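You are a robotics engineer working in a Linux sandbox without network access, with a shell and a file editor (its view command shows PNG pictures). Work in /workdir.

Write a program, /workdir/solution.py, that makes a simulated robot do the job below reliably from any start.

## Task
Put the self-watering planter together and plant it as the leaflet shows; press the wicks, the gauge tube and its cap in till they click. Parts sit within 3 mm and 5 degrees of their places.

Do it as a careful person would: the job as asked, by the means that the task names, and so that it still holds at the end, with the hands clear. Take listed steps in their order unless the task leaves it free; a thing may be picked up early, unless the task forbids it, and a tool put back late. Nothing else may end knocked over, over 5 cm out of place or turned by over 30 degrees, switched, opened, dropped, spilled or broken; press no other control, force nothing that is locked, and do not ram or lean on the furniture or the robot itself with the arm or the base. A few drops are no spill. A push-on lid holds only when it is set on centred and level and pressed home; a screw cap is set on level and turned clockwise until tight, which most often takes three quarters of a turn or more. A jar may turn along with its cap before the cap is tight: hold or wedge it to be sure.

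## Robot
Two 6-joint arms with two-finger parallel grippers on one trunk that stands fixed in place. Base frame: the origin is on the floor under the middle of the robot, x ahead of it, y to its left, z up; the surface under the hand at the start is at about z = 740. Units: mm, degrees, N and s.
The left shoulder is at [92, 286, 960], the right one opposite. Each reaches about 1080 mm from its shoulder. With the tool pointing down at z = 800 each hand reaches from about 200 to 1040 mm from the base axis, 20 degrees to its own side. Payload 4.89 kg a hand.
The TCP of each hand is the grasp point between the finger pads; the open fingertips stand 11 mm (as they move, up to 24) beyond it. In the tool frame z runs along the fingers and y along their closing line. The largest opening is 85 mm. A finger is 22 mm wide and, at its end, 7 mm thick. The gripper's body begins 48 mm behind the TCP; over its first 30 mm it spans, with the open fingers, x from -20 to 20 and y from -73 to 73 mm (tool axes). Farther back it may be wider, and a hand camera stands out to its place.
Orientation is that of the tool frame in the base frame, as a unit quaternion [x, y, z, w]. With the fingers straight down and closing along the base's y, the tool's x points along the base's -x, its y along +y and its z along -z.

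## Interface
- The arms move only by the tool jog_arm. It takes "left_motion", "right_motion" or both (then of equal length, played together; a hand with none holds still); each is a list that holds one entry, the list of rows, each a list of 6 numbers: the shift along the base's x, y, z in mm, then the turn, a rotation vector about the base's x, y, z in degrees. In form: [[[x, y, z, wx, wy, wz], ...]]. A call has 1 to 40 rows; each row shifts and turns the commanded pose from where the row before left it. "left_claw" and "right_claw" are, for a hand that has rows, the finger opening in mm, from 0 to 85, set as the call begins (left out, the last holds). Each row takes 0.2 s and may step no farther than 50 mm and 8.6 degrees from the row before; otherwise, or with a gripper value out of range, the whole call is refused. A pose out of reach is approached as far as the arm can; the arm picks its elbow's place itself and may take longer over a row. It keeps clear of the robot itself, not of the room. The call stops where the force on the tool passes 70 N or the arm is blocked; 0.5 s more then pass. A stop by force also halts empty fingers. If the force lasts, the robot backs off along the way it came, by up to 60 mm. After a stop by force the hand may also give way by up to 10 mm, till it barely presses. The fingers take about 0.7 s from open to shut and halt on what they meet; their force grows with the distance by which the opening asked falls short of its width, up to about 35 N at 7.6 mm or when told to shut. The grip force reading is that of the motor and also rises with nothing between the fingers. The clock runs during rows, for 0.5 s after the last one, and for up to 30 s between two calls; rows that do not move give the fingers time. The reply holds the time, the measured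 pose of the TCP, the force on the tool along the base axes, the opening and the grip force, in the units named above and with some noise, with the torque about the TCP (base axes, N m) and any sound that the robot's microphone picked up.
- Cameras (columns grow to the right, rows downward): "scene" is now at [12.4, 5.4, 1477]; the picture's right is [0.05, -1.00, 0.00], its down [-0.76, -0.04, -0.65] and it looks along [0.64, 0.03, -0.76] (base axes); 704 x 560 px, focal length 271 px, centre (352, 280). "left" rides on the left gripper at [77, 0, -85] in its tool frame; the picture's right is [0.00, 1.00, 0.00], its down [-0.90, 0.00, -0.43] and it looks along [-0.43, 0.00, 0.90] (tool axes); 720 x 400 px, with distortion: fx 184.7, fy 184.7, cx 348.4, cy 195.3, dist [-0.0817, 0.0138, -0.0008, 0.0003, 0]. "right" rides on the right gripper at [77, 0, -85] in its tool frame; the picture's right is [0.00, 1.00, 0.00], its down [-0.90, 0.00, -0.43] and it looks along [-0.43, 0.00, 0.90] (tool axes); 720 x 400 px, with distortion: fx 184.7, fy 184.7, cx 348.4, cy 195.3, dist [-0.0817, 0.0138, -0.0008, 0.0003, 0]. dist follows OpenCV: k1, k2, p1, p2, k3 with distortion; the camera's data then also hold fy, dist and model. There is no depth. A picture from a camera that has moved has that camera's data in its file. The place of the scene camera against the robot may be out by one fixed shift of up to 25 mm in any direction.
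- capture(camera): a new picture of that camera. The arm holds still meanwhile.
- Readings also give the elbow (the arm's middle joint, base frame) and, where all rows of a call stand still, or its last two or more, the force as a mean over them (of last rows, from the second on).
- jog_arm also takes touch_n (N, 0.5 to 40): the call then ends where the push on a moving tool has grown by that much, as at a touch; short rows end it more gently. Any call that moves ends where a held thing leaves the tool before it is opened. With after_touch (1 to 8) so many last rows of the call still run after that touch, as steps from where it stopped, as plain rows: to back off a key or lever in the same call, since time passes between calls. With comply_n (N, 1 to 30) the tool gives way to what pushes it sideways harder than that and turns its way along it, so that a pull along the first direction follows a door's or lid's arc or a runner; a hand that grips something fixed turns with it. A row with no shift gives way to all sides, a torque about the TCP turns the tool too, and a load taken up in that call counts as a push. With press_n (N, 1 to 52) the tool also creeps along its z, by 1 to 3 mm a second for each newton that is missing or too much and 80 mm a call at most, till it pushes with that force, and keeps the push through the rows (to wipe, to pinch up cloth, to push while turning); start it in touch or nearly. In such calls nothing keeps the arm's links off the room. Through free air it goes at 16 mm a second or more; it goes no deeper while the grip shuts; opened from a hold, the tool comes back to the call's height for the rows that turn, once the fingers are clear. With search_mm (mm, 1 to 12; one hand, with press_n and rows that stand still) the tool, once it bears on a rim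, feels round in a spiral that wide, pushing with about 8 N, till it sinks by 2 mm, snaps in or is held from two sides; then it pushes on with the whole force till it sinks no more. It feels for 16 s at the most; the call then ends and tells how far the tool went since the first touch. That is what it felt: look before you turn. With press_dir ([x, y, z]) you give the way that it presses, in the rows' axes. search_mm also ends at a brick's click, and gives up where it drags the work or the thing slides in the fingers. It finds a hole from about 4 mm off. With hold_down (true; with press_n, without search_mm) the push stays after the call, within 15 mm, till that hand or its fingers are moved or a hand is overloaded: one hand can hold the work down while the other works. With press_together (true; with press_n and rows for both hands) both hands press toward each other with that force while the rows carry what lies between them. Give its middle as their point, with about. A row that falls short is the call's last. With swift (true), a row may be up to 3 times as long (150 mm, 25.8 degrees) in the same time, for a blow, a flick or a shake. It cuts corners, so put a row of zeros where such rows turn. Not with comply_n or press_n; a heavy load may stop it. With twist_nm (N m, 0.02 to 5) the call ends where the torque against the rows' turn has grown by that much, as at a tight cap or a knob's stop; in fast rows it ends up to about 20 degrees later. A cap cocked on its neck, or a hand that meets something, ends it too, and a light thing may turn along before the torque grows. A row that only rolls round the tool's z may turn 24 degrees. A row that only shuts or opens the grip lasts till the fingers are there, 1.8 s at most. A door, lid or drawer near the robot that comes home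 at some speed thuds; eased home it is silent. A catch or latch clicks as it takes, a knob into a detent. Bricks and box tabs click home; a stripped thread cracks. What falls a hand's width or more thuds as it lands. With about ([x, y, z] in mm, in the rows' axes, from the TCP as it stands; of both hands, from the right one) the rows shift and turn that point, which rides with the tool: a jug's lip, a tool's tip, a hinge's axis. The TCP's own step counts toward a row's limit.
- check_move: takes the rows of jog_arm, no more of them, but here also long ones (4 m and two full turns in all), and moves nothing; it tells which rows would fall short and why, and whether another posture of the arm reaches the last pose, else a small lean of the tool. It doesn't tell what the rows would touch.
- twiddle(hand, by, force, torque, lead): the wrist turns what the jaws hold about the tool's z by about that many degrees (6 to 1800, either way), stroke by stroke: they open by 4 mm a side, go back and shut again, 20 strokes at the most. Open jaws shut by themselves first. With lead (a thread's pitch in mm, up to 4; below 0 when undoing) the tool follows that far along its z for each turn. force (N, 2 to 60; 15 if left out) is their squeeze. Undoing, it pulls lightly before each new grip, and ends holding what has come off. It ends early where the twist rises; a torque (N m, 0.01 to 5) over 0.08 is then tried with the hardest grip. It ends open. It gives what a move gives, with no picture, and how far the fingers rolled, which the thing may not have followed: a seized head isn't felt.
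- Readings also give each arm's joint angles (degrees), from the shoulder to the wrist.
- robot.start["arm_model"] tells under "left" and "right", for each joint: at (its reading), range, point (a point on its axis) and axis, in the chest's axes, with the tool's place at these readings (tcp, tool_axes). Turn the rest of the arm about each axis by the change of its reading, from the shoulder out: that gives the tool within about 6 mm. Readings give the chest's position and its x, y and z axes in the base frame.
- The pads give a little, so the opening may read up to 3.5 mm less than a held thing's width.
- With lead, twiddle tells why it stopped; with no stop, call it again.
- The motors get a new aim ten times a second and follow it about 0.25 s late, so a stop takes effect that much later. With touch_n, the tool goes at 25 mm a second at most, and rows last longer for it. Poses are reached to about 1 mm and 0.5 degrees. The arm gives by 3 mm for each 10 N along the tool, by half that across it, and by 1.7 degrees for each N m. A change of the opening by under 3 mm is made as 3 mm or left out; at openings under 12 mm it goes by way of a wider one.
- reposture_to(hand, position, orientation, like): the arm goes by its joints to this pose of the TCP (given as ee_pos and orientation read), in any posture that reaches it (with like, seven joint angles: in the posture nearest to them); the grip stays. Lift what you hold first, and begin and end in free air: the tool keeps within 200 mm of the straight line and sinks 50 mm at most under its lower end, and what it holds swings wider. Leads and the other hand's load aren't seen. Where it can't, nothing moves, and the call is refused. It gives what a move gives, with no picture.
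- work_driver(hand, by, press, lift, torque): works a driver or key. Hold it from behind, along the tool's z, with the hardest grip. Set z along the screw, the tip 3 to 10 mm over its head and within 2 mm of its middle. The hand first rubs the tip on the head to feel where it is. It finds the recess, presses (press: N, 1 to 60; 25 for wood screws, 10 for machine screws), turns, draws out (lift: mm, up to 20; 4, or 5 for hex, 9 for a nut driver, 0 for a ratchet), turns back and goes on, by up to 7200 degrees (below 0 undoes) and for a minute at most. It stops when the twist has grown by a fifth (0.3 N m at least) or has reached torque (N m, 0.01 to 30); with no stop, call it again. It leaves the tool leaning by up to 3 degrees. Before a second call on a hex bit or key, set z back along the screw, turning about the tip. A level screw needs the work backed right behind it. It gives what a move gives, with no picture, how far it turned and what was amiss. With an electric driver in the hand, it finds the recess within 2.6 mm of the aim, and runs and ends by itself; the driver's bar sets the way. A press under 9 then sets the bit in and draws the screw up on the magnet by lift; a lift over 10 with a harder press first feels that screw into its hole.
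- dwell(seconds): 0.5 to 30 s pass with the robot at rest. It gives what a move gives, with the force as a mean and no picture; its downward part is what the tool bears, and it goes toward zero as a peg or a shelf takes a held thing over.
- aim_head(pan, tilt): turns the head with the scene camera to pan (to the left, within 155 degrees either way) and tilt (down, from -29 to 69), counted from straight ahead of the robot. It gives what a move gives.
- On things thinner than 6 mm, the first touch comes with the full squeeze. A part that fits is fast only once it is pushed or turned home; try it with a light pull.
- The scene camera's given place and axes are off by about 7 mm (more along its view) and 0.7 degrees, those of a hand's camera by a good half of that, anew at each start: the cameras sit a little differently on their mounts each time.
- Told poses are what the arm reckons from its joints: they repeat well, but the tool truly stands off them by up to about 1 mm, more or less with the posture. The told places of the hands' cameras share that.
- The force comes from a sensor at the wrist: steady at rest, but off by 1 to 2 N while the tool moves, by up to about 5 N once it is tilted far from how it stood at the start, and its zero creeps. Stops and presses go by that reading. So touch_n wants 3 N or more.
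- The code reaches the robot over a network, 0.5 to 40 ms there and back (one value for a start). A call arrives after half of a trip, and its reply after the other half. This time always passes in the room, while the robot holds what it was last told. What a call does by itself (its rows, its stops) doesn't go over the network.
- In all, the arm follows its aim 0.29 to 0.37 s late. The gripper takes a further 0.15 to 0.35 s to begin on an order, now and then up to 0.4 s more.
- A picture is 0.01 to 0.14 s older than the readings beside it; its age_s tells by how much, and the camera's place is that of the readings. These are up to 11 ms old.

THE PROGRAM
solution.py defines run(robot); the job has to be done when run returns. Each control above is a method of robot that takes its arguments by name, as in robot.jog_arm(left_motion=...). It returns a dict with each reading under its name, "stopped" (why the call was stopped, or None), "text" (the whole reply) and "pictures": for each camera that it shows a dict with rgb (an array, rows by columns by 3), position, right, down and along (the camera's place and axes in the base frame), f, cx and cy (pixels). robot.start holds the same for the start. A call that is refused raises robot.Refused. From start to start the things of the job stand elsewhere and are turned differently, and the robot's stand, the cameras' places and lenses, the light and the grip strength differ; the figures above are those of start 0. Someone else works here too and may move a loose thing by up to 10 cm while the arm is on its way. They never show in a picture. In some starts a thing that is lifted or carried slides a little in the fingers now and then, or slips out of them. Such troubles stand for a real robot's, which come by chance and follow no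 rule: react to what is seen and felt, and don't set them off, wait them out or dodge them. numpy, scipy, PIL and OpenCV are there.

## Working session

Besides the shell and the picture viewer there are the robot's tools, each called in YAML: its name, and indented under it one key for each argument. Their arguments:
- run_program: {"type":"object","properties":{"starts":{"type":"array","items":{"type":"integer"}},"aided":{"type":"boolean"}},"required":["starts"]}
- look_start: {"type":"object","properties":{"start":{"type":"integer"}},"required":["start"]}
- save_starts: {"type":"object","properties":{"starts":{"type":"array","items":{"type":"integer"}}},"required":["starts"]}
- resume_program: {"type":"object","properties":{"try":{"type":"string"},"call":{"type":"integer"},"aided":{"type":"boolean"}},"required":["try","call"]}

Start 0 reads:
time_s: 0.0
left_ee_pos: [552.7, 401.0, 1035.7]
left_orientation: [0.001, 1.0, 0.0, 0.0]
left_wrist_force: [0.0, 0.0, 0.0]
left_moment: [0.0, 0.0, 0.0]
left_finger_gap: 85.2
left_gripper_force: 0.1
left_joint angles: [-13.6, -0.4, 0.0, 106.2, 105.9, 90.0, -13.6]
left_elbow: [58.9, 413.0, 1385.0]
right_ee_pos: [553.6, -83.5, 1094.2]
right_orientation: [0.001, 1.0, 0.001, 0.0]
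right_wrist_force: [0.0, 0.0, 0.0]
right_moment: [0.0, 0.0, 0.0]
right_finger_gap: 85.2
right_gripper_force: 0.0
right_joint angles: [21.3, 12.5, 0.0, 83.1, 95.7, 90.0, 21.4]
right_elbow: [142.9, -380.0, 1375.1]
chest position: [0.0, -0.0, 960.1]
chest axes: [[1.0, -0.0004, 0.0], [0.0004, 1.0, 0.0], [0.0, 0.0, 1.0]]
head pan, tilt: [3.1, 49.8]
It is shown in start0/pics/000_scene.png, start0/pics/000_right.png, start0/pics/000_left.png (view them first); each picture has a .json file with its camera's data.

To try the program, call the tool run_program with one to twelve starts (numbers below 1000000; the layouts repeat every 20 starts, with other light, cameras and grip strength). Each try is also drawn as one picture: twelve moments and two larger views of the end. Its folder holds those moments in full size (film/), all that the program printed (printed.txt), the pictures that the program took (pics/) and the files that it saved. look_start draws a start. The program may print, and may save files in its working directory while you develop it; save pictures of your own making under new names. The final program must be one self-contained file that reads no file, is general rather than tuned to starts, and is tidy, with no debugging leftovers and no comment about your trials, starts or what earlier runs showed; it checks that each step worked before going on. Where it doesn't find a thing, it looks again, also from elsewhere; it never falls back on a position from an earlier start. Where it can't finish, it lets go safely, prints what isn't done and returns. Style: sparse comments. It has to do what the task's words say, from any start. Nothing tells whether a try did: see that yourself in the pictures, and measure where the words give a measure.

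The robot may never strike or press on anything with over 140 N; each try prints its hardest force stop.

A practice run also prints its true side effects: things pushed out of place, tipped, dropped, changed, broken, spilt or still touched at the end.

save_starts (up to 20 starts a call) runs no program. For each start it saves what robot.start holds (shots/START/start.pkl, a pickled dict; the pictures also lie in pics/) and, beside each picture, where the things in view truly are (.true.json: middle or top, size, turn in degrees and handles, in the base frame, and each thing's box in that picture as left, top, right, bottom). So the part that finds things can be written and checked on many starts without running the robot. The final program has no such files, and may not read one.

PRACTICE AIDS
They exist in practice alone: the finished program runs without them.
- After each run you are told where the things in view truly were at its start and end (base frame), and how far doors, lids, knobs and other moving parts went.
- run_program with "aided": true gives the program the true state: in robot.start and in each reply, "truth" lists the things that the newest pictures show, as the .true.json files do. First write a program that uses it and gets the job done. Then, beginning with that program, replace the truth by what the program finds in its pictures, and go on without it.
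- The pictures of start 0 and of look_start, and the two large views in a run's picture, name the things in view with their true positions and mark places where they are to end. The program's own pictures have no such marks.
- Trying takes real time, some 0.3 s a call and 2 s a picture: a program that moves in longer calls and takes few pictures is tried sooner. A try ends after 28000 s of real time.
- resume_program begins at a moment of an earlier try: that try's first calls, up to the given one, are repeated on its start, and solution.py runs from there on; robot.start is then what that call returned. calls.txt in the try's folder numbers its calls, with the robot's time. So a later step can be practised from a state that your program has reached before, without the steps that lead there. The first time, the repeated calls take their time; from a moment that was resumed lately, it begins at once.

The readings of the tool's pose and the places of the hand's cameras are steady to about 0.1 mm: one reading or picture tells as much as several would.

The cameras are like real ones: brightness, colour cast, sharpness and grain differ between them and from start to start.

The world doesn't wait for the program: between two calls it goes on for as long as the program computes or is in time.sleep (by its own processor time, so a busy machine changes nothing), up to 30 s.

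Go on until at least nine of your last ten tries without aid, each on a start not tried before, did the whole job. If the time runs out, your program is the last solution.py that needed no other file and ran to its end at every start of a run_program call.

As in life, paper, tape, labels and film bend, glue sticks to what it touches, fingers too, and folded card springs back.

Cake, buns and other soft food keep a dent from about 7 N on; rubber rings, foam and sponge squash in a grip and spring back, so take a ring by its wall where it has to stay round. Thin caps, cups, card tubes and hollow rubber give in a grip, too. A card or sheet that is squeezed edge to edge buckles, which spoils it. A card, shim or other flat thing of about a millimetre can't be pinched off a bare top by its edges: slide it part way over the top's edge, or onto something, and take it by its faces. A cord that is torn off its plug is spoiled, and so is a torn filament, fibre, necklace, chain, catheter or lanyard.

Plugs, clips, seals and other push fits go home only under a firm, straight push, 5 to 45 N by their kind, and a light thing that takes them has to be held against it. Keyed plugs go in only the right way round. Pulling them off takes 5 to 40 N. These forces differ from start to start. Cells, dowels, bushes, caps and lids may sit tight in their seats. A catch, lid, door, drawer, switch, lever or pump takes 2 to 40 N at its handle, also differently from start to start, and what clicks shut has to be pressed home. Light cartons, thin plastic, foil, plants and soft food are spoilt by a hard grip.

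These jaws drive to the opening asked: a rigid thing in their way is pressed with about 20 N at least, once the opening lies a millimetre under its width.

```bash
cd /workdir; ls -laR . | head -50; for f in start0/pics/*.json; do echo $f; cat $f; echo; done; nproc; free -g; python3 -V
```

```text
.:
total 16
drwxr-xr-x  4 agent agent 4096 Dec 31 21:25 .
drwxr-xr-x 22 root  root  4096 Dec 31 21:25 ..
drwxr-xr-x  2 agent agent 4096 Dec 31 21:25 pics
drwxr-xr-x  3 agent agent 4096 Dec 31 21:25 start0

./pics:
total 8
drwxr-xr-x 2 agent agent 4096 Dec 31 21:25 .
drwxr-xr-x 4 agent agent 4096 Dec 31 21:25 ..

./start0:
total 12
drwxr-xr-x 3 agent agent 4096 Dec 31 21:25 .
drwxr-xr-x 4 agent agent 4096 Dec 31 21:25 ..
drwxr-xr-x 2 agent agent 4096 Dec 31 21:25 pics

./start0/pics:
total 1188
drwxr-xr-x 2 agent agent   4096 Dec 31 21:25 .
drwxr-xr-x 3 agent agent   4096 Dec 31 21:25 ..
-rw-r--r-- 1 agent agent    272 Jan  1  1970 000_left.json
-rw-r--r-- 1 agent agent 378592 Jan  1  1970 000_left.png
-rw-r--r-- 1 agent agent    272 Jan  1  1970 000_right.json
-rw-r--r-- 1 agent agent 341008 Jan  1  1970 000_right.png
-rw-r--r-- 1 agent agent    192 Jan  1  1970 000_scene.json
-rw-r--r-- 1 agent agent 470387 Jan  1  1970 000_scene.png
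start0/pics/000_left.json
{"position": [475.6, 401.1, 1120.4], "right": [0.0021, 1.0, 0.0011], "down": [0.9025, -0.0023, 0.4306], "along": [0.4306, 0.0001, -0.9025], "f": 184.7, "cx": 348.4, "cy": 195.3, "fy": 184.7, "dist": [-0.0817, 0.0138, -0.0008, 0.0003, 0], "model": "radial", "age_s": 0.119}
start0/pics/000_right.json
{"position": [476.8, -82.9, 1179.6], "right": [0.0022, 1.0, 0.0026], "down": [0.9024, -0.0032, 0.4307], "along": [0.4307, 0.0014, -0.9024], "f": 184.7, "cx": 348.4, "cy": 195.3, "fy": 184.7, "dist": [-0.0817, 0.0138, -0.0008, 0.0003, 0], "model": "radial", "age_s": 0.118}
start0/pics/000_scene.json
{"position": [12.4, 5.4, 1477.0], "right": [0.0538, -0.9986, 0.0], "down": [-0.763, -0.0411, -0.6451], "along": [0.6441, 0.0347, -0.7641], "f": 270.7, "cx": 352.0, "cy": 280.0, "age_s": 0.127}
2
               total        used        free      shared  buff/cache   available
Mem:               3           0           3           0           0           3
Swap:              0           0           0
Python 3.13.15
```

View /workdir/start0/pics/000_scene.png

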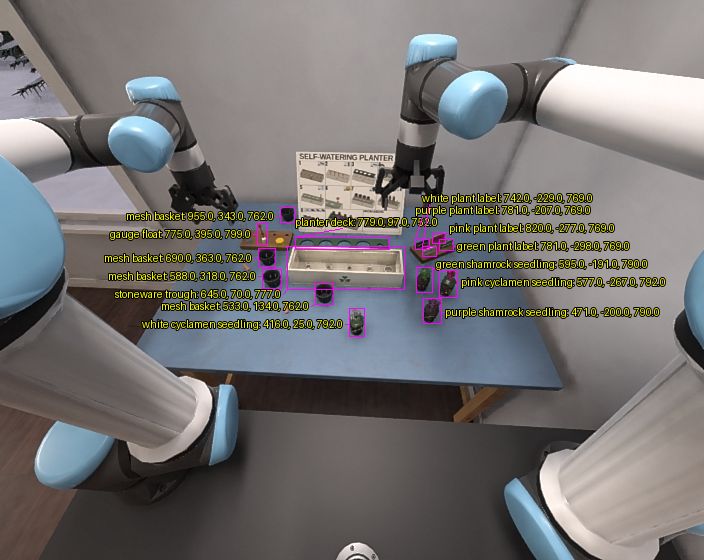

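View /workdir/start0/pics/000_right.png

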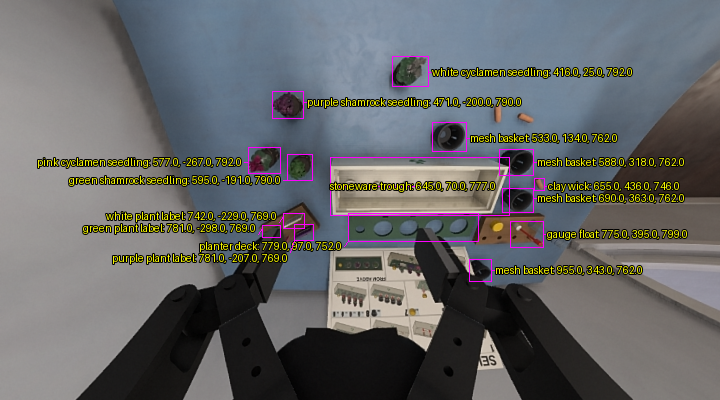

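View /workdir/start0/pics/000_left.png

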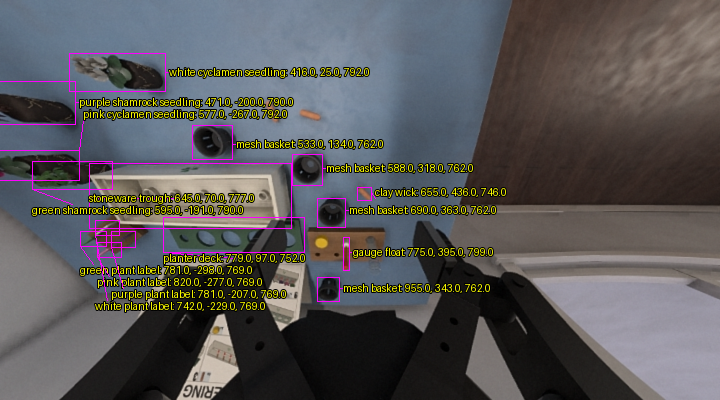

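save_starts:
  starts: [0,1,2,3,4,5,6,7,8,9,10,11,12,13,14,15,16,17,18,19]

```text
shots/0: start.pkl, pics/000_scene.true.json, pics/000_right.true.json, pics/000_left.true.json
shots/1: start.pkl, pics/000_scene.true.json, pics/000_right.true.json, pics/000_left.true.json
shots/2: start.pkl, pics/000_scene.true.json, pics/000_right.true.json, pics/000_left.true.json
shots/3: start.pkl, pics/000_scene.true.json, pics/000_right.true.json, pics/000_left.true.json
shots/4: start.pkl, pics/000_scene.true.json, pics/000_right.true.json, pics/000_left.true.json
shots/5: start.pkl, pics/000_scene.true.json, pics/000_right.true.json, pics/000_left.true.json
shots/6: start.pkl, pics/000_scene.true.json, pics/000_right.true.json, pics/000_left.true.json
shots/7: start.pkl, pics/000_scene.true.json, pics/000_right.true.json, pics/000_left.true.json
shots/8: start.pkl, pics/000_scene.true.json, pics/000_right.true.json, pics/000_left.true.json
shots/9: start.pkl, pics/000_scene.true.json, pics/000_right.true.json, pics/000_left.true.json
shots/10: start.pkl, pics/000_scene.true.json, pics/000_right.true.json, pics/000_left.true.json
shots/11: start.pkl, pics/000_scene.true.json, pics/000_right.true.json, pics/000_left.true.json
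shots/12: start.pkl, pics/000_scene.true.json, pics/000_right.true.json, pics/000_left.true.json
shots/13: start.pkl, pics/000_scene.true.json, pics/000_right.true.json, pics/000_left.true.json
shots/14: start.pkl, pics/000_scene.true.json, pics/000_right.true.json, pics/000_left.true.json
shots/15: start.pkl, pics/000_scene.true.json, pics/000_right.true.json, pics/000_left.true.json
shots/16: start.pkl, pics/000_scene.true.json, pics/000_right.true.json, pics/000_left.true.json
shots/17: start.pkl, pics/000_scene.true.json, pics/000_right.true.json, pics/000_left.true.json
shots/18: start.pkl, pics/000_scene.true.json, pics/000_right.true.json, pics/000_left.true.json
shots/19: start.pkl, pics/000_scene.true.json, pics/000_right.true.json, pics/000_left.true.json
```

look_start:
  start: 1

```text
time_s: 0.0
left_ee_pos: [598.6, 295.0, 1034.7]
left_orientation: [0.0, 1.0, 0.0, 0.0]
left_wrist_force: [0.0, 0.0, 0.0]
left_moment: [0.0, 0.0, 0.0]
left_finger_gap: 85.2
left_gripper_force: 0.1
left_joint angles: [-1.0, 7.9, 0.0, 97.6, 105.5, 90.0, -1.0]
left_elbow: [118.0, 414.0, 1381.0]
right_ee_pos: [545.0, -130.4, 1096.1]
right_orientation: [0.001, 1.0, 0.001, 0.0]
right_wrist_force: [0.0, 0.0, 0.0]
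right_moment: [0.0, 0.0, 0.0]
right_finger_gap: 85.2
right_gripper_force: 0.1
right_joint angles: [17.1, 8.0, 0.0, 88.3, 96.3, 90.0, 17.2]
right_elbow: [113.9, -396.2, 1381.0]
chest position: [-0.1, -0.0, 960.1]
chest axes: [[1.0, -0.0004, 0.0], [0.0004, 1.0, 0.0], [0.0, 0.0, 1.0]]
head pan, tilt: [-0.7, 48.3]
pictures: runs/002_start1/pics/000_scene.png, runs/002_start1/pics/000_right.png, runs/002_start1/pics/000_left.png
```

```bash
cd /workdir; cat shots/0/pics/000_scene.true.json | python3 -m json.tool --compact; echo; python3 -c "
import json
for c in ['scene','left','right']:
    d=json.load(open('shots/0/pics/000_%s.true.json'%c))
    print(c,type(d))
    for t in (d if isinstance(d,list) else d.items()): print(t)
import pickle
s=pickle.load(open('shots/0/start.pkl','rb'))
for k,v in s.items():
    if k!='pictures': print(k,v)
print({k:(v if k!='rgb' else v.shape) for k,v in s['pictures']['left'].items()})
"
```

```text
{"time_s":0.0,"things":[{"name":"stoneware trough","centre":[645.0,70.0,777.0],"size":[382.0,116.0,75.0],"yaw":-90.0,"tilt":0,"foot_top_z":[740.0,815.0],"box":[287,246,404,289]},{"name":"planter deck","centre":[779.0,97.0,752.0],"size":[366.0,100.0,25.0],"yaw":-89.0,"tilt":0,"foot_top_z":[740.0,765.0],"box":[295,237,389,249]},{"name":"gauge float","centre":[775.0,395.0,799.0],"size":[15.0,15.0,108.0],"yaw":180.0,"tilt":0,"foot_top_z":[745.0,853.0],"box":[257,223,267,244]},{"name":"mesh basket","centre":[533.0,134.0,762.0],"size":[59.0,59.0,44.0],"yaw":77.0,"tilt":0,"foot_top_z":[740.0,784.0],"box":[315,283,333,304]},{"name":"green shamrock seedling","centre":[595.0,-191.0,790.0],"size":[43.0,43.0,100.0],"yaw":-29.0,"tilt":0,"foot_top_z":[740.0,840.0],"box":[416,267,432,292]},{"name":"green plant label","centre":[781.0,-298.0,769.0],"size":[56.0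,4.0,44.0],"yaw":-61.0,"tilt":0,"foot_top_z":[747.0,791.0],"box":[439,239,453,250]},{"name":"mesh basket","centre":[588.0,318.0,762.0],"size":[59.0,59.0,44.0],"yaw":172.0,"tilt":0,"foot_top_z":[740.0,784.0],"box":[262,269,281,288]},{"name":"pink cyclamen seedling","centre":[577.0,-267.0,792.0],"size":[47.0,45.0,104.0],"yaw":-165.0,"tilt":0,"foot_top_z":[740.0,844.0],"box":[439,270,457,297]},{"name":"pink plant label","centre":[820.0,-277.0,769.0],"size":[56.0,4.0,44.0],"yaw":-61.0,"tilt":0,"foot_top_z":[747.0,791.0],"box":[432,233,445,243]},{"name":"mesh basket","centre":[690.0,363.0,762.0],"size":[59.0,59.0,44.0],"yaw":29.0,"tilt":0,"foot_top_z":[740.0,784.0],"box":[258,248,275,266]},{"name":"purple shamrock seedling","centre":[471.0,-200.0,790.0],"size":[43.0,46.0,100.0],"yaw":85.0,"tilt":0,"foot_top_z":[740.0,840.0],"box":[423,298,441,323]},{"name":"purple plant label","centre":[781.0,-207.0,769.0],"size":[56.0,4.0,44.0],"yaw":-61.0,"tilt":0,"foot_top_z":[747.0,791.0],"box":[415,239,429,249]},{"name":"mesh basket","centre":[955.0,343.0,762.0],"size":[59.0,59.0,44.0],"yaw":85.0,"tilt":0,"foot_top_z":[740.0,784.0],"box":[280,207,294,222]},{"name":"white cyclamen seedling","centre":[416.0,25.0,792.0],"size":[47.0,44.0,104.0],"yaw":166.0,"tilt":0,"foot_top_z":[740.0,844.0],"box":[349,308,364,336]},{"name":"white plant label","centre":[742.0,-229.0,769.0],"size":[56.0,4.0,44.0],"yaw":-61.0,"tilt":0,"foot_top_z":[747.0,791.0],"box":[422,246,436,256]},{"name":"clay wick","centre":[655.0,436.0,746.0],"size":[12.0,12.0,38.0],"yaw":44.0,"tilt":90,"foot_top_z":[740.0,752.0]}]}

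scene <class 'dict'>
('time_s', 0.0)
('things', [{'name': 'stoneware trough', 'centre': [645.0, 70.0, 777.0], 'size': [382.0, 116.0, 75.0], 'yaw': -90.0, 'tilt': 0, 'foot_top_z': [740.0, 815.0], 'box': [287, 246, 404, 289]}, {'name': 'planter deck', 'centre': [779.0, 97.0, 752.0], 'size': [366.0, 100.0, 25.0], 'yaw': -89.0, 'tilt': 0, 'foot_top_z': [740.0, 765.0], 'box': [295, 237, 389, 249]}, {'name': 'gauge float', 'centre': [775.0, 395.0, 799.0], 'size': [15.0, 15.0, 108.0], 'yaw': 180.0, 'tilt': 0, 'foot_top_z': [745.0, 853.0], 'box': [257, 223, 267, 244]}, {'name': 'mesh basket', 'centre': [533.0, 134.0, 762.0], 'size': [59.0, 59.0, 44.0], 'yaw': 77.0, 'tilt': 0, 'foot_top_z': [740.0, 784.0], 'box': [315, 283, 333, 304]}, {'name': 'green shamrock seedling', 'centre': [595.0, -191.0, 790.0], 'size': [43.0, 43.0, 100.0], 'yaw': -29.0, 'tilt': 0, 'foot_top_z': [740.0, 840.0], 'box': [416, 267, 432, 292]}, {'name': 'green plant label', 'centre': [781.0, -298.0, 769.0], 'size': [56.0, 4.0, 44.0], 'yaw': -61.0, 'tilt': 0, 'foot_top_z': [747.0, 791.0], 'box': [439, 239, 453, 250]}, {'name': 'mesh basket', 'centre': [588.0, 318.0, 762.0], 'size': [59.0, 59.0, 44.0], 'yaw': 172.0, 'tilt': 0, 'foot_top_z': [740.0, 784.0], 'box': [262, 269, 281, 288]}, {'name': 'pink cyclamen seedling', 'centre': [577.0, -267.0, 792.0], 'size': [47.0, 45.0, 104.0], 'yaw': -165.0, 'tilt': 0, 'foot_top_z': [740.0, 844.0], 'box': [439, 270, 457, 297]}, {'name': 'pink plant label', 'centre': [820.0, -277.0, 769.0], 'size': [56.0, 4.0, 44.0], 'yaw': -61.0, 'tilt': 0, 'foot_top_z': [747.0, 791.0], 'box': [432, 233, 445, 243]}, {'name': 'mesh basket', 'centre': [690.0, 363.0, 762.0], 'size': [59.0, 59.0, 44.0], 'yaw': 29.0, 'tilt': 0, 'foot_top_z': [740.0, 784.0], 'box': [258, 248, 275, 266]}, {'name':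 'purple shamrock seedling', 'centre': [471.0, -200.0, 790.0], 'size': [43.0, 46.0, 100.0], 'yaw': 85.0, 'tilt': 0, 'foot_top_z': [740.0, 840.0], 'box': [423, 298, 441, 323]}, {'name': 'purple plant label', 'centre': [781.0, -207.0, 769.0], 'size': [56.0, 4.0, 44.0], 'yaw': -61.0, 'tilt': 0, 'foot_top_z': [747.0, 791.0], 'box': [415, 239, 429, 249]}, {'name': 'mesh basket', 'centre': [955.0, 343.0, 762.0], 'size': [59.0, 59.0, 44.0], 'yaw': 85.0, 'tilt': 0, 'foot_top_z': [740.0, 784.0], 'box': [280, 207, 294, 222]}, {'name': 'white cyclamen seedling', 'centre': [416.0, 25.0, 792.0], 'size': [47.0, 44.0, 104.0], 'yaw': 166.0, 'tilt': 0, 'foot_top_z': [740.0, 844.0], 'box': [349, 308, 364, 336]}, {'name': 'white plant label', 'centre': [742.0, -229.0, 769.0], 'size': [56.0, 4.0, 44.0], 'yaw': -61.0, 'tilt': 0, 'foot_top_z': [747.0, 791.0], 'box': [422, 246, 436, 256]}, {'name': 'clay wick', 'centre': [655.0, 436.0, 746.0], 'size': [12.0, 12.0, 38.0], 'yaw': 44.0, 'tilt': 90, 'foot_top_z': [740.0, 752.0]}])
left <class 'dict'>
('time_s', 0.0)
('things', [{'name': 'stoneware trough', 'centre': [645.0, 70.0, 777.0], 'size': [382.0, 116.0, 75.0], 'yaw': -90.0, 'tilt': 0, 'foot_top_z': [740.0, 815.0], 'box': [89, 163, 291, 228]}, {'name': 'planter deck', 'centre': [779.0, 97.0, 752.0], 'size': [366.0, 100.0, 25.0], 'yaw': -89.0, 'tilt': 0, 'foot_top_z': [740.0, 765.0], 'box': [163, 217, 304, 252]}, {'name': 'gauge float', 'centre': [775.0, 395.0, 799.0], 'size': [15.0, 15.0, 108.0], 'yaw': 180.0, 'tilt': 0, 'foot_top_z': [745.0, 853.0], 'box': [343, 237, 349, 270]}, {'name': 'mesh basket', 'centre': [533.0, 134.0, 762.0], 'size': [59.0, 59.0, 44.0], 'yaw': 77.0, 'tilt': 0, 'foot_top_z': [740.0, 784.0], 'box': [192, 125, 232, 159]}, {'name': 'green shamrock seedling', 'centre':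 [595.0, -191.0, 790.0], 'size': [43.0, 43.0, 100.0], 'yaw': -29.0, 'tilt': 0, 'foot_top_z': [740.0, 840.0], 'box': [32, 161, 112, 189]}, {'name': 'green plant label', 'centre': [781.0, -298.0, 769.0], 'size': [56.0, 4.0, 44.0], 'yaw': -61.0, 'tilt': 0, 'foot_top_z': [747.0, 791.0], 'box': [80, 231, 106, 246]}, {'name': 'mesh basket', 'centre': [588.0, 318.0, 762.0], 'size': [59.0, 59.0, 44.0], 'yaw': 172.0, 'tilt': 0, 'foot_top_z': [740.0, 784.0], 'box': [292, 154, 322, 185]}, {'name': 'pink cyclamen seedling', 'centre': [577.0, -267.0, 792.0], 'size': [47.0, 45.0, 104.0], 'yaw': -165.0, 'tilt': 0, 'foot_top_z': [740.0, 844.0], 'box': [-58, 150, 79, 180]}, {'name': 'pink plant label', 'centre': [820.0, -277.0, 769.0], 'size': [56.0, 4.0, 44.0], 'yaw': -61.0, 'tilt': 0, 'foot_top_z': [747.0, 791.0], 'box': [97, 242, 121, 257]}, {'name': 'mesh basket', 'centre': [690.0, 363.0, 762.0], 'size': [59.0, 59.0, 44.0], 'yaw': 29.0, 'tilt': 0, 'foot_top_z': [740.0, 784.0], 'box': [317, 198, 345, 227]}, {'name': 'purple shamrock seedling', 'centre': [471.0, -200.0, 790.0], 'size': [43.0, 46.0, 100.0], 'yaw': 85.0, 'tilt': 0, 'foot_top_z': [740.0, 840.0], 'box': [-87, 81, 75, 124]}, {'name': 'purple plant label', 'centre': [781.0, -207.0, 769.0], 'size': [56.0, 4.0, 44.0], 'yaw': -61.0, 'tilt': 0, 'foot_top_z': [747.0, 791.0], 'box': [111, 231, 135, 247]}, {'name': 'mesh basket', 'centre': [955.0, 343.0, 762.0], 'size': [59.0, 59.0, 44.0], 'yaw': 85.0, 'tilt': 0, 'foot_top_z': [740.0, 784.0], 'box': [317, 277, 339, 301]}, {'name': 'white cyclamen seedling', 'centre': [416.0, 25.0, 792.0], 'size': [47.0, 44.0, 104.0], 'yaw': 166.0, 'tilt': 0, 'foot_top_z': [740.0, 844.0], 'box': [69, 53, 165, 91]}, {'name': 'white plant label', 'centre': [742.0, -229.0, 769.0], 'size': [56.0, 4.0, 44.0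], 'yaw': -61.0, 'tilt': 0, 'foot_top_z': [747.0, 791.0], 'box': [95, 220, 119, 235]}, {'name': 'clay wick', 'centre': [655.0, 436.0, 746.0], 'size': [12.0, 12.0, 38.0], 'yaw': 44.0, 'tilt': 90, 'foot_top_z': [740.0, 752.0], 'box': [357, 187, 371, 200]}])
right <class 'dict'>
('time_s', 0.0)
('things', [{'name': 'stoneware trough', 'centre': [645.0, 70.0, 777.0], 'size': [382.0, 116.0, 75.0], 'yaw': -90.0, 'tilt': 0, 'foot_top_z': [740.0, 815.0], 'box': [330, 157, 509, 215]}, {'name': 'planter deck', 'centre': [779.0, 97.0, 752.0], 'size': [366.0, 100.0, 25.0], 'yaw': -89.0, 'tilt': 0, 'foot_top_z': [740.0, 765.0], 'box': [348, 213, 478, 241]}, {'name': 'gauge float', 'centre': [775.0, 395.0, 799.0], 'size': [15.0, 15.0, 108.0], 'yaw': 180.0, 'tilt': 0, 'foot_top_z': [745.0, 853.0], 'box': [510, 221, 543, 247]}, {'name': 'mesh basket', 'centre': [533.0, 134.0, 762.0], 'size': [59.0, 59.0, 44.0], 'yaw': 77.0, 'tilt': 0, 'foot_top_z': [740.0, 784.0], 'box': [432, 122, 466, 151]}, {'name': 'green shamrock seedling', 'centre': [595.0, -191.0, 790.0], 'size': [43.0, 43.0, 100.0], 'yaw': -29.0, 'tilt': 0, 'foot_top_z': [740.0, 840.0], 'box': [287, 154, 312, 180]}, {'name': 'green plant label', 'centre': [781.0, -298.0, 769.0], 'size': [56.0, 4.0, 44.0], 'yaw': -61.0, 'tilt': 0, 'foot_top_z': [747.0, 791.0], 'box': [262, 225, 280, 237]}, {'name': 'mesh basket', 'centre': [588.0, 318.0, 762.0], 'size': [59.0, 59.0, 44.0], 'yaw': 172.0, 'tilt': 0, 'foot_top_z': [740.0, 784.0], 'box': [499, 149, 533, 175]}, {'name': 'pink cyclamen seedling', 'centre': [577.0, -267.0, 792.0], 'size': [47.0, 45.0, 104.0], 'yaw': -165.0, 'tilt': 0, 'foot_top_z': [740.0, 844.0], 'box': [248, 147, 280, 173]}, {'name': 'pink plant label', 'centre': [820.0, -277.0, 769.0], 'size': [56.0, 4.0, 44.0], 'yaw':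 -61.0, 'tilt': 0, 'foot_top_z': [747.0, 791.0]}, {'name': 'mesh basket', 'centre': [690.0, 363.0, 762.0], 'size': [59.0, 59.0, 44.0], 'yaw': 29.0, 'tilt': 0, 'foot_top_z': [740.0, 784.0], 'box': [502, 188, 533, 212]}, {'name': 'purple shamrock seedling', 'centre': [471.0, -200.0, 790.0], 'size': [43.0, 46.0, 100.0], 'yaw': 85.0, 'tilt': 0, 'foot_top_z': [740.0, 840.0], 'box': [272, 91, 303, 118]}, {'name': 'purple plant label', 'centre': [781.0, -207.0, 769.0], 'size': [56.0, 4.0, 44.0], 'yaw': -61.0, 'tilt': 0, 'foot_top_z': [747.0, 791.0], 'box': [294, 224, 313, 240]}, {'name': 'mesh basket', 'centre': [955.0, 343.0, 762.0], 'size': [59.0, 59.0, 44.0], 'yaw': 85.0, 'tilt': 0, 'foot_top_z': [740.0, 784.0], 'box': [469, 259, 491, 281]}, {'name': 'white cyclamen seedling', 'centre': [416.0, 25.0, 792.0], 'size': [47.0, 44.0, 104.0], 'yaw': 166.0, 'tilt': 0, 'foot_top_z': [740.0, 844.0], 'box': [392, 56, 428, 86]}, {'name': 'white plant label', 'centre': [742.0, -229.0, 769.0], 'size': [56.0, 4.0, 44.0], 'yaw': -61.0, 'tilt': 0, 'foot_top_z': [747.0, 791.0], 'box': [283, 213, 304, 228]}, {'name': 'clay wick', 'centre': [655.0, 436.0, 746.0], 'size': [12.0, 12.0, 38.0], 'yaw': 44.0, 'tilt': 90, 'foot_top_z': [740.0, 752.0], 'box': [534, 178, 544, 190]}])
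stopped None
text time_s: 0.0
left_ee_pos: [552.7, 401.0, 1035.7]
left_orientation: [0.001, 1.0, 0.0, 0.0]
left_wrist_force: [0.0, 0.0, 0.0]
left_moment: [0.0, 0.0, 0.0]
left_finger_gap: 85.2
left_gripper_force: 0.1
left_joint angles: [-13.6, -0.4, 0.0, 106.2, 105.9, 90.0, -13.6]
left_elbow: [58.9, 413.0, 1385.0]
right_ee_pos: [553.6, -83.5, 1094.2]
right_orientation: [0.001, 1.0, 0.001, 0.0]
right_wrist_force: [0.0, 0.0, 0.0]
right_moment: [0.0, 0.0, 0.0]
right_finger_gap: 85.2
right_gripper_force: 0.0
right_joint angles: [21.3, 12.5, 0.0, 83.1, 95.7, 90.0, 21.4]
right_elbow: [142.9, -380.0, 1375.1]
chest position: [0.0, -0.0, 960.1]
chest axes: [[1.0, -0.0004, 0.0], [0.0004, 1.0, 0.0], [0.0, 0.0, 1.0]]
head pan, tilt: [3.1, 49.8]
time_s 0.0
left_ee_pos [552.7, 401.0, 1035.7]
left_orientation [0.001, 1.0, 0.0, 0.0]
left_wrist_force [0.0, 0.0, 0.0]
left_moment [0.0, 0.0, 0.0]
left_finger_gap 85.2
left_gripper_force 0.1
left_joint angles [-13.6, -0.4, 0.0, 106.2, 105.9, 90.0, -13.6]
left_elbow [58.9, 413.0, 1385.0]
right_ee_pos [553.6, -83.5, 1094.2]
right_orientation [0.001, 1.0, 0.001, 0.0]
right_wrist_force [0.0, 0.0, 0.0]
right_moment [0.0, 0.0, 0.0]
right_finger_gap 85.2
right_gripper_force 0.0
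right_joint angles [21.3, 12.5, 0.0, 83.1, 95.7, 90.0, 21.4]
right_elbow [142.9, -380.0, 1375.1]
chest position [0.0, -0.0, 960.1]
chest axes [[1.0, -0.0004, 0.0], [0.0004, 1.0, 0.0], [0.0, 0.0, 1.0]]
head pan, tilt [3.1, 49.8]
arm_model {'left': {'at': [-13.58, -0.37, 0.0, 106.22, 105.85, 89.98, -13.61], 'range': [[-170.0, 170.0], [-95.0, 112.0], [0.0, 0.0], [2.0, 164.0], [-66.0, 273.0], [-170.0, 170.0], [-175.0, 175.0]], 'point': [[60.0, 420.0, 0.0], [92.4, 285.9, 0.0], [92.4, 285.9, 0.0], [59.0, 412.6, 425.0], [425.6, 501.1, 317.9], [455.4, 377.6, 317.9], [552.6, 401.1, 217.9]], 'axis': [[0.0, 0.0, -1.0], [-0.2348, 0.9721, 0.0], [0.0, 0.0, 0.0], [-0.2348, 0.9721, 0.0], [0.2348, -0.9721, 0.0], [0.9721, 0.2348, -0.0001], [0.0, 0.0004, 1.0]], 'slides': [False, False, False, False, False, False, False], 'tcp': [552.6, 401.0, 75.8], 'tool_axes': [[-1.0, 0.0006, 0.0], [0.0006, 1.0, -0.0004], [0.0, -0.0004, -1.0]]}, 'right': {'at': [21.31, 12.53, 0.0, 83.14, 95.69, 89.95, 21.36], 'range': [[-170.0, 170.0], [-95.0, 112.0], [0.0, 0.0], [2.0, 164.0], [-66.0, 273.0], [-170.0, 170.0], [-175.0, 175.0]], 'point': [[60.0, -420.0, 0.0], [9.8, -291.4, 0.0], [9.8, -291.4, 0.0], [143.3, -380.0, 414.9], [506.7, -238.2, 376.2], [460.6, -119.9, 376.2], [553.8, -83.4, 276.2]], 'axis': [[0.0, 0.0, 1.0], [-0.3635, 0.9316, 0.0], [0.0, 0.0, 0.0], [-0.3635, 0.9316, 0.0], [0.3635, -0.9316, 0.0], [-0.9316, -0.3635, -0.0004], [0.0001, 0.0009, -1.0]], 'slides': [False, False, False, False, False, False, False], 'tcp': [553.8, -83.3, 134.2], 'tool_axes': [[-1.0, 0.0008, -0.0001], [0.0008, 1.0, 0.0009], [0.0001, 0.0009, -1.0]]}}
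{'position': array([ 475.6,  401.1, 1120.4]), 'right': array([0.0021, 1.    , 0.0011]), 'down': array([ 0.9025, -0.0023,  0.4306]), 'along': array([ 4.306e-01,  1.000e-04, -9.025e-01]), 'f': 184.7, 'cx': 348.4, 'cy': 195.3, 'fy': 184.7, 'dist': array([-0.0817,  0.0138, -0.0008,  0.0003,  0.    ]), 'model': 'radial', 'age_s': 0.119, 'rgb': (400, 720, 3)}
```

View /workdir/runs/002_start1/pics/000_scene.png

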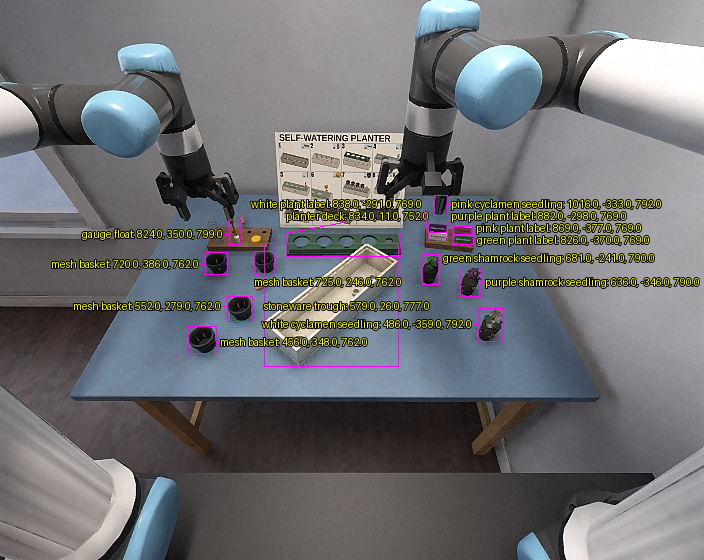

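```bash
cd /workdir; mkdir -p v tools; cat > tools/m1.py <<'E'
import json,pickle,numpy as np,cv2
from PIL import Image
ims=[]
for s in range(20):
    st=pickle.load(open(f'shots/{s}/start.pkl','rb'))
    im=st['pictures']['scene']['rgb'][100:420,120:600].copy()
    cv2.putText(im,str(s),(5,20),0,0.7,(255,255,0),2)
    ims.append(im)
    T={}
    for c in ['scene','left','right']:
        for t in json.load(open(f'shots/{s}/pics/000_{c}.true.json'))['things']:
            T[(t['name'],tuple(t['centre']))]=t
    print('==',s,st['left_ee_pos'],st['right_ee_pos'],st['head pan, tilt'])
    for k in sorted(T):
        t=T[k]; print('  ',t['name'],t['centre'],t['size'],t['yaw'],t['tilt'],t['foot_top_z'])
for k in range(2):
    a=ims[k*10:k*10+10]+[ims[0]*0]*2
    Image.fromarray(np.vstack([np.hstack(a[i*3:i*3+3]) for i in range(4)])).save(f'v/all{k}.png')
E
python3 tools/m1.py > v/truth.txt; grep -E "==|trough|deck|float|tube|cap|wick" v/truth.txt; cut -d'[' -f1 v/truth.txt | grep -v == | sort | uniq -c
```

```text
== 0 [552.7, 401.0, 1035.7] [553.6, -83.5, 1094.2] [3.1, 49.8]
   clay wick [655.0, 436.0, 746.0] [12.0, 12.0, 38.0] 44.0 90 [740.0, 752.0]
   gauge float [775.0, 395.0, 799.0] [15.0, 15.0, 108.0] 180.0 0 [745.0, 853.0]
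   planter deck [779.0, 97.0, 752.0] [366.0, 100.0, 25.0] -89.0 0 [740.0, 765.0]
   stoneware trough [645.0, 70.0, 777.0] [382.0, 116.0, 75.0] -90.0 0 [740.0, 815.0]
== 1 [598.6, 295.0, 1034.7] [545.0, -130.4, 1096.1] [-0.7, 48.3]
   clay wick [875.0, 424.0, 764.0] [12.0, 12.0, 38.0] 180.0 0 [745.0, 783.0]
   gauge float [824.0, 350.0, 799.0] [15.0, 15.0, 108.0] 180.0 0 [745.0, 853.0]
   planter deck [834.0, 11.0, 752.0] [366.0, 100.0, 25.0] -89.0 0 [740.0, 765.0]
   stoneware trough [579.0, 26.0, 777.0] [382.0, 116.0, 75.0] 138.0 0 [740.0, 815.0]
== 2 [642.2, 471.0, 1052.4] [618.7, -84.3, 1018.8] [6.2, 47.3]
   clay wick [825.0, 470.0, 764.0] [12.0, 12.0, 38.0] 180.0 0 [745.0, 783.0]
   gauge float [775.0, 395.0, 799.0] [15.0, 15.0, 108.0] 180.0 0 [745.0, 853.0]
   planter deck [751.0, 78.0, 752.0] [366.0, 100.0, 25.0] -89.0 0 [740.0, 765.0]
   stoneware trough [607.0, 91.0, 777.0] [382.0, 116.0, 75.0] 94.0 0 [740.0, 815.0]
== 3 [574.7, 267.6, 1011.3] [677.8, -231.9, 1036.8] [-0.2, 52.2]
   clay wick [775.0, 435.0, 764.0] [12.0, 12.0, 38.0] -176.0 0 [745.0, 783.0]
   gauge float [730.0, 357.0, 799.0] [15.0, 15.0, 108.0] -176.0 0 [745.0, 853.0]
   planter deck [737.0, 20.0, 752.0] [366.0, 100.0, 25.0] -90.0 0 [740.0, 765.0]
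   stoneware trough [470.0, -12.0, 777.0] [382.0, 116.0, 75.0] -133.0 0 [740.0, 815.0]
== 4 [634.5, 425.4, 1089.4] [640.6, -209.7, 1004.5] [-0.3, 54.9]
   clay wick [773.0, 427.0, 764.0] [12.0, 12.0, 38.0] 179.0 0 [745.0, 783.0]
   gauge float [722.0, 353.0, 799.0] [15.0, 15.0, 108.0] 179.0 0 [745.0, 853.0]
   planter deck [462.0, -90.0, 752.0] [366.0, 100.0, 25.0] 1.0 0 [740.0, 765.0]
   stoneware trough [464.0, 145.0, 777.0] [382.0, 116.0, 75.0] 179.0 0 [740.0, 815.0]
== 5 [684.5, 230.5, 1033.6] [669.3, -235.9, 1031.1] [-6.0, 49.1]
   clay wick [825.0, 370.0, 764.0] [12.0, 12.0, 38.0] 180.0 0 [745.0, 783.0]
   gauge float [775.0, 295.0, 799.0] [15.0, 15.0, 108.0] 180.0 0 [745.0, 853.0]
   planter deck [787.0, -30.0, 752.0] [366.0, 100.0, 25.0] -90.0 0 [740.0, 765.0]
   stoneware trough [658.0, -10.0, 777.0] [382.0, 116.0, 75.0] -89.0 0 [740.0, 815.0]
== 6 [659.8, 324.4, 1036.3] [527.8, -186.9, 1042.6] [1.8, 52.6]
   clay wick [822.0, 424.0, 764.0] [12.0, 12.0, 38.0] -154.0 0 [745.0, 783.0]
   gauge float [809.0, 335.0, 799.0] [15.0, 15.0, 108.0] -154.0 0 [745.0, 853.0]
   planter deck [787.0, 20.0, 752.0] [366.0, 100.0, 25.0] -90.0 0 [740.0, 765.0]
   stoneware trough [514.0, -45.0, 777.0] [382.0, 116.0, 75.0] 171.0 0 [740.0, 815.0]
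== 7 [692.7, 368.6, 1049.9] [551.9, -97.2, 1032.7] [1.3, 53.1]
   clay wick [774.0, 480.0, 764.0] [12.0, 12.0, 38.0] 177.0 0 [745.0, 783.0]
   gauge float [720.0, 408.0, 799.0] [15.0, 15.0, 108.0] 177.0 0 [745.0, 853.0]
   planter deck [787.0, 70.0, 752.0] [366.0, 100.0, 25.0] -90.0 0 [740.0, 765.0]
   stoneware trough [651.0, 45.0, 777.0] [382.0, 116.0, 75.0] -87.0 0 [740.0, 815.0]
== 8 [660.8, 327.9, 1084.4] [525.2, -195.2, 1086.1] [0.1, 46.1]
   clay wick [878.0, 423.0, 764.0] [12.0, 12.0, 38.0] 173.0 0 [745.0, 783.0]
   gauge float [820.0, 354.0, 799.0] [15.0, 15.0, 108.0] 173.0 0 [745.0, 853.0]
   planter deck [835.0, 11.0, 752.0] [366.0, 100.0, 25.0] -89.0 0 [740.0, 765.0]
   stoneware trough [702.0, 22.0, 777.0] [382.0, 116.0, 75.0] -92.0 0 [740.0, 815.0]
== 9 [629.4, 393.1, 1010.6] [583.3, -177.3, 1088.7] [3.9, 50.4]
   clay wick [775.0, 420.0, 764.0] [12.0, 12.0, 38.0] 180.0 0 [745.0, 783.0]
   gauge float [725.0, 345.0, 799.0] [15.0, 15.0, 108.0] 180.0 0 [745.0, 853.0]
   planter deck [732.0, 3.0, 752.0] [366.0, 100.0, 25.0] -90.0 0 [740.0, 765.0]
   stoneware trough [595.0, 20.0, 777.0] [382.0, 116.0, 75.0] -90.0 0 [740.0, 815.0]
== 10 [562.4, 292.0, 1084.9] [523.2, -199.5, 1056.5] [-1.1, 51.1]
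   clay wick [746.0, 429.0, 764.0] [12.0, 12.0, 38.0] 175.0 0 [745.0, 783.0]
   gauge float [690.0, 359.0, 799.0] [15.0, 15.0, 108.0] 175.0 0 [745.0, 853.0]
   planter deck [737.0, 20.0, 752.0] [366.0, 100.0, 25.0] -90.0 0 [740.0, 765.0]
   stoneware trough [594.0, -62.0, 777.0] [382.0, 116.0, 75.0] 94.0 0 [740.0, 815.0]
== 11 [587.7, 236.8, 1038.3] [629.9, -155.4, 1030.6] [-0.2, 52.3]
   clay wick [779.0, 428.0, 764.0] [12.0, 12.0, 38.0] 178.0 0 [745.0, 783.0]
   gauge float [727.0, 355.0, 799.0] [15.0, 15.0, 108.0] 178.0 0 [745.0, 853.0]
   planter deck [737.0, 20.0, 752.0] [366.0, 100.0, 25.0] -90.0 0 [740.0, 765.0]
   stoneware trough [595.0, 20.0, 777.0] [382.0, 116.0, 75.0] -90.0 0 [740.0, 815.0]
== 12 [631.1, 369.3, 1052.5] [609.2, -180.3, 1084.2] [9.8, 49.9]
   clay wick [775.0, 420.0, 764.0] [12.0, 12.0, 38.0] 180.0 0 [745.0, 783.0]
   gauge float [725.0, 345.0, 799.0] [15.0, 15.0, 108.0] 180.0 0 [745.0, 853.0]
   planter deck [737.0, 35.0, 752.0] [366.0, 100.0, 25.0] -91.0 0 [740.0, 765.0]
   stoneware trough [461.0, 96.0, 777.0] [382.0, 116.0, 75.0] -27.0 0 [740.0, 815.0]
== 13 [711.2, 330.1, 1013.6] [538.6, -155.1, 1075.0] [-0.1, 48.7]
   clay wick [621.0, 322.0, 746.0] [12.0, 12.0, 38.0] 101.0 90 [740.0, 752.0]
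   gauge float [775.0, 345.0, 799.0] [15.0, 15.0, 108.0] 180.0 0 [745.0, 853.0]
   planter deck [779.0, -5.0, 752.0] [366.0, 100.0, 25.0] -88.0 0 [740.0, 765.0]
   stoneware trough [645.0, 20.0, 777.0] [382.0, 116.0, 75.0] -90.0 0 [740.0, 815.0]
== 14 [641.3, 303.2, 1061.6] [541.9, -143.9, 1016.9] [3.8, 47.0]
   clay wick [862.0, 477.0, 764.0] [12.0, 12.0, 38.0] -176.0 0 [745.0, 783.0]
   gauge float [817.0, 398.0, 799.0] [15.0, 15.0, 108.0] -176.0 0 [745.0, 853.0]
   planter deck [841.0, 35.0, 752.0] [366.0, 100.0, 25.0] -91.0 0 [740.0, 765.0]
   stoneware trough [678.0, 32.0, 777.0] [382.0, 116.0, 75.0] 92.0 0 [740.0, 815.0]
== 15 [541.3, 244.2, 1013.2] [630.6, -146.0, 1072.8] [3.0, 37.1]
   clay wick [875.0, 470.0, 764.0] [12.0, 12.0, 38.0] 180.0 0 [745.0, 783.0]
   gauge float [825.0, 395.0, 799.0] [15.0, 15.0, 108.0] 180.0 0 [745.0, 853.0]
   planter deck [845.0, 58.0, 752.0] [366.0, 100.0, 25.0] -89.0 0 [740.0, 765.0]
   stoneware trough [703.0, 51.0, 777.0] [382.0, 116.0, 75.0] -93.0 0 [740.0, 815.0]
== 16 [499.4, 254.0, 1092.1] [540.2, -148.4, 999.1] [-0.7, 47.9]
   clay wick [859.0, 435.0, 764.0] [12.0, 12.0, 38.0] -175.0 0 [745.0, 783.0]
   gauge float [816.0, 356.0, 799.0] [15.0, 15.0, 108.0] -175.0 0 [745.0, 853.0]
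   planter deck [819.0, 40.0, 752.0] [366.0, 100.0, 25.0] 90.0 0 [740.0, 765.0]
   stoneware trough [695.0, 20.0, 777.0] [382.0, 116.0, 75.0] -90.0 0 [740.0, 815.0]
== 17 [575.3, 378.8, 1023.3] [535.2, -166.1, 1052.1] [7.9, 54.6]
   clay wick [769.0, 428.0, 764.0] [12.0, 12.0, 38.0] 177.0 0 [745.0, 783.0]
   gauge float [715.0, 355.0, 799.0] [15.0, 15.0, 108.0] 177.0 0 [745.0, 853.0]
   planter deck [737.0, 20.0, 752.0] [366.0, 100.0, 25.0] -90.0 0 [740.0, 765.0]
   stoneware trough [602.0, 22.0, 777.0] [382.0, 116.0, 75.0] -87.0 0 [740.0, 815.0]
== 18 [585.6, 264.2, 1010.1] [688.3, -370.5, 1060.8] [1.3, 52.2]
   clay wick [825.0, 370.0, 764.0] [12.0, 12.0, 38.0] 180.0 0 [745.0, 783.0]
   gauge float [775.0, 295.0, 799.0] [15.0, 15.0, 108.0] 180.0 0 [745.0, 853.0]
   planter deck [783.0, -49.0, 752.0] [366.0, 100.0, 25.0] -90.0 0 [740.0, 765.0]
   stoneware trough [512.0, -113.0, 777.0] [382.0, 116.0, 75.0] -5.0 0 [740.0, 815.0]
== 19 [576.5, 338.3, 1094.1] [699.0, -284.3, 1037.2] [0.7, 52.1]
   clay wick [875.0, 470.0, 764.0] [12.0, 12.0, 38.0] 180.0 0 [745.0, 783.0]
   gauge float [825.0, 395.0, 799.0] [15.0, 15.0, 108.0] 180.0 0 [745.0, 853.0]
   planter deck [837.0, 70.0, 752.0] [366.0, 100.0, 25.0] -90.0 0 [740.0, 765.0]
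   stoneware trough [576.0, -40.0, 777.0] [382.0, 116.0, 75.0] -174.0 0 [740.0, 815.0]
     20    clay wick 
     20    gauge float 
     20    green plant label 
     20    green shamrock seedling 
     80    mesh basket 
     20    pink cyclamen seedling 
     20    pink plant label 
     20    planter deck 
     20    purple plant label 
     20    purple shamrock seedling 
     20    stoneware trough 
     20    white cyclamen seedling 
     20    white plant label 
```

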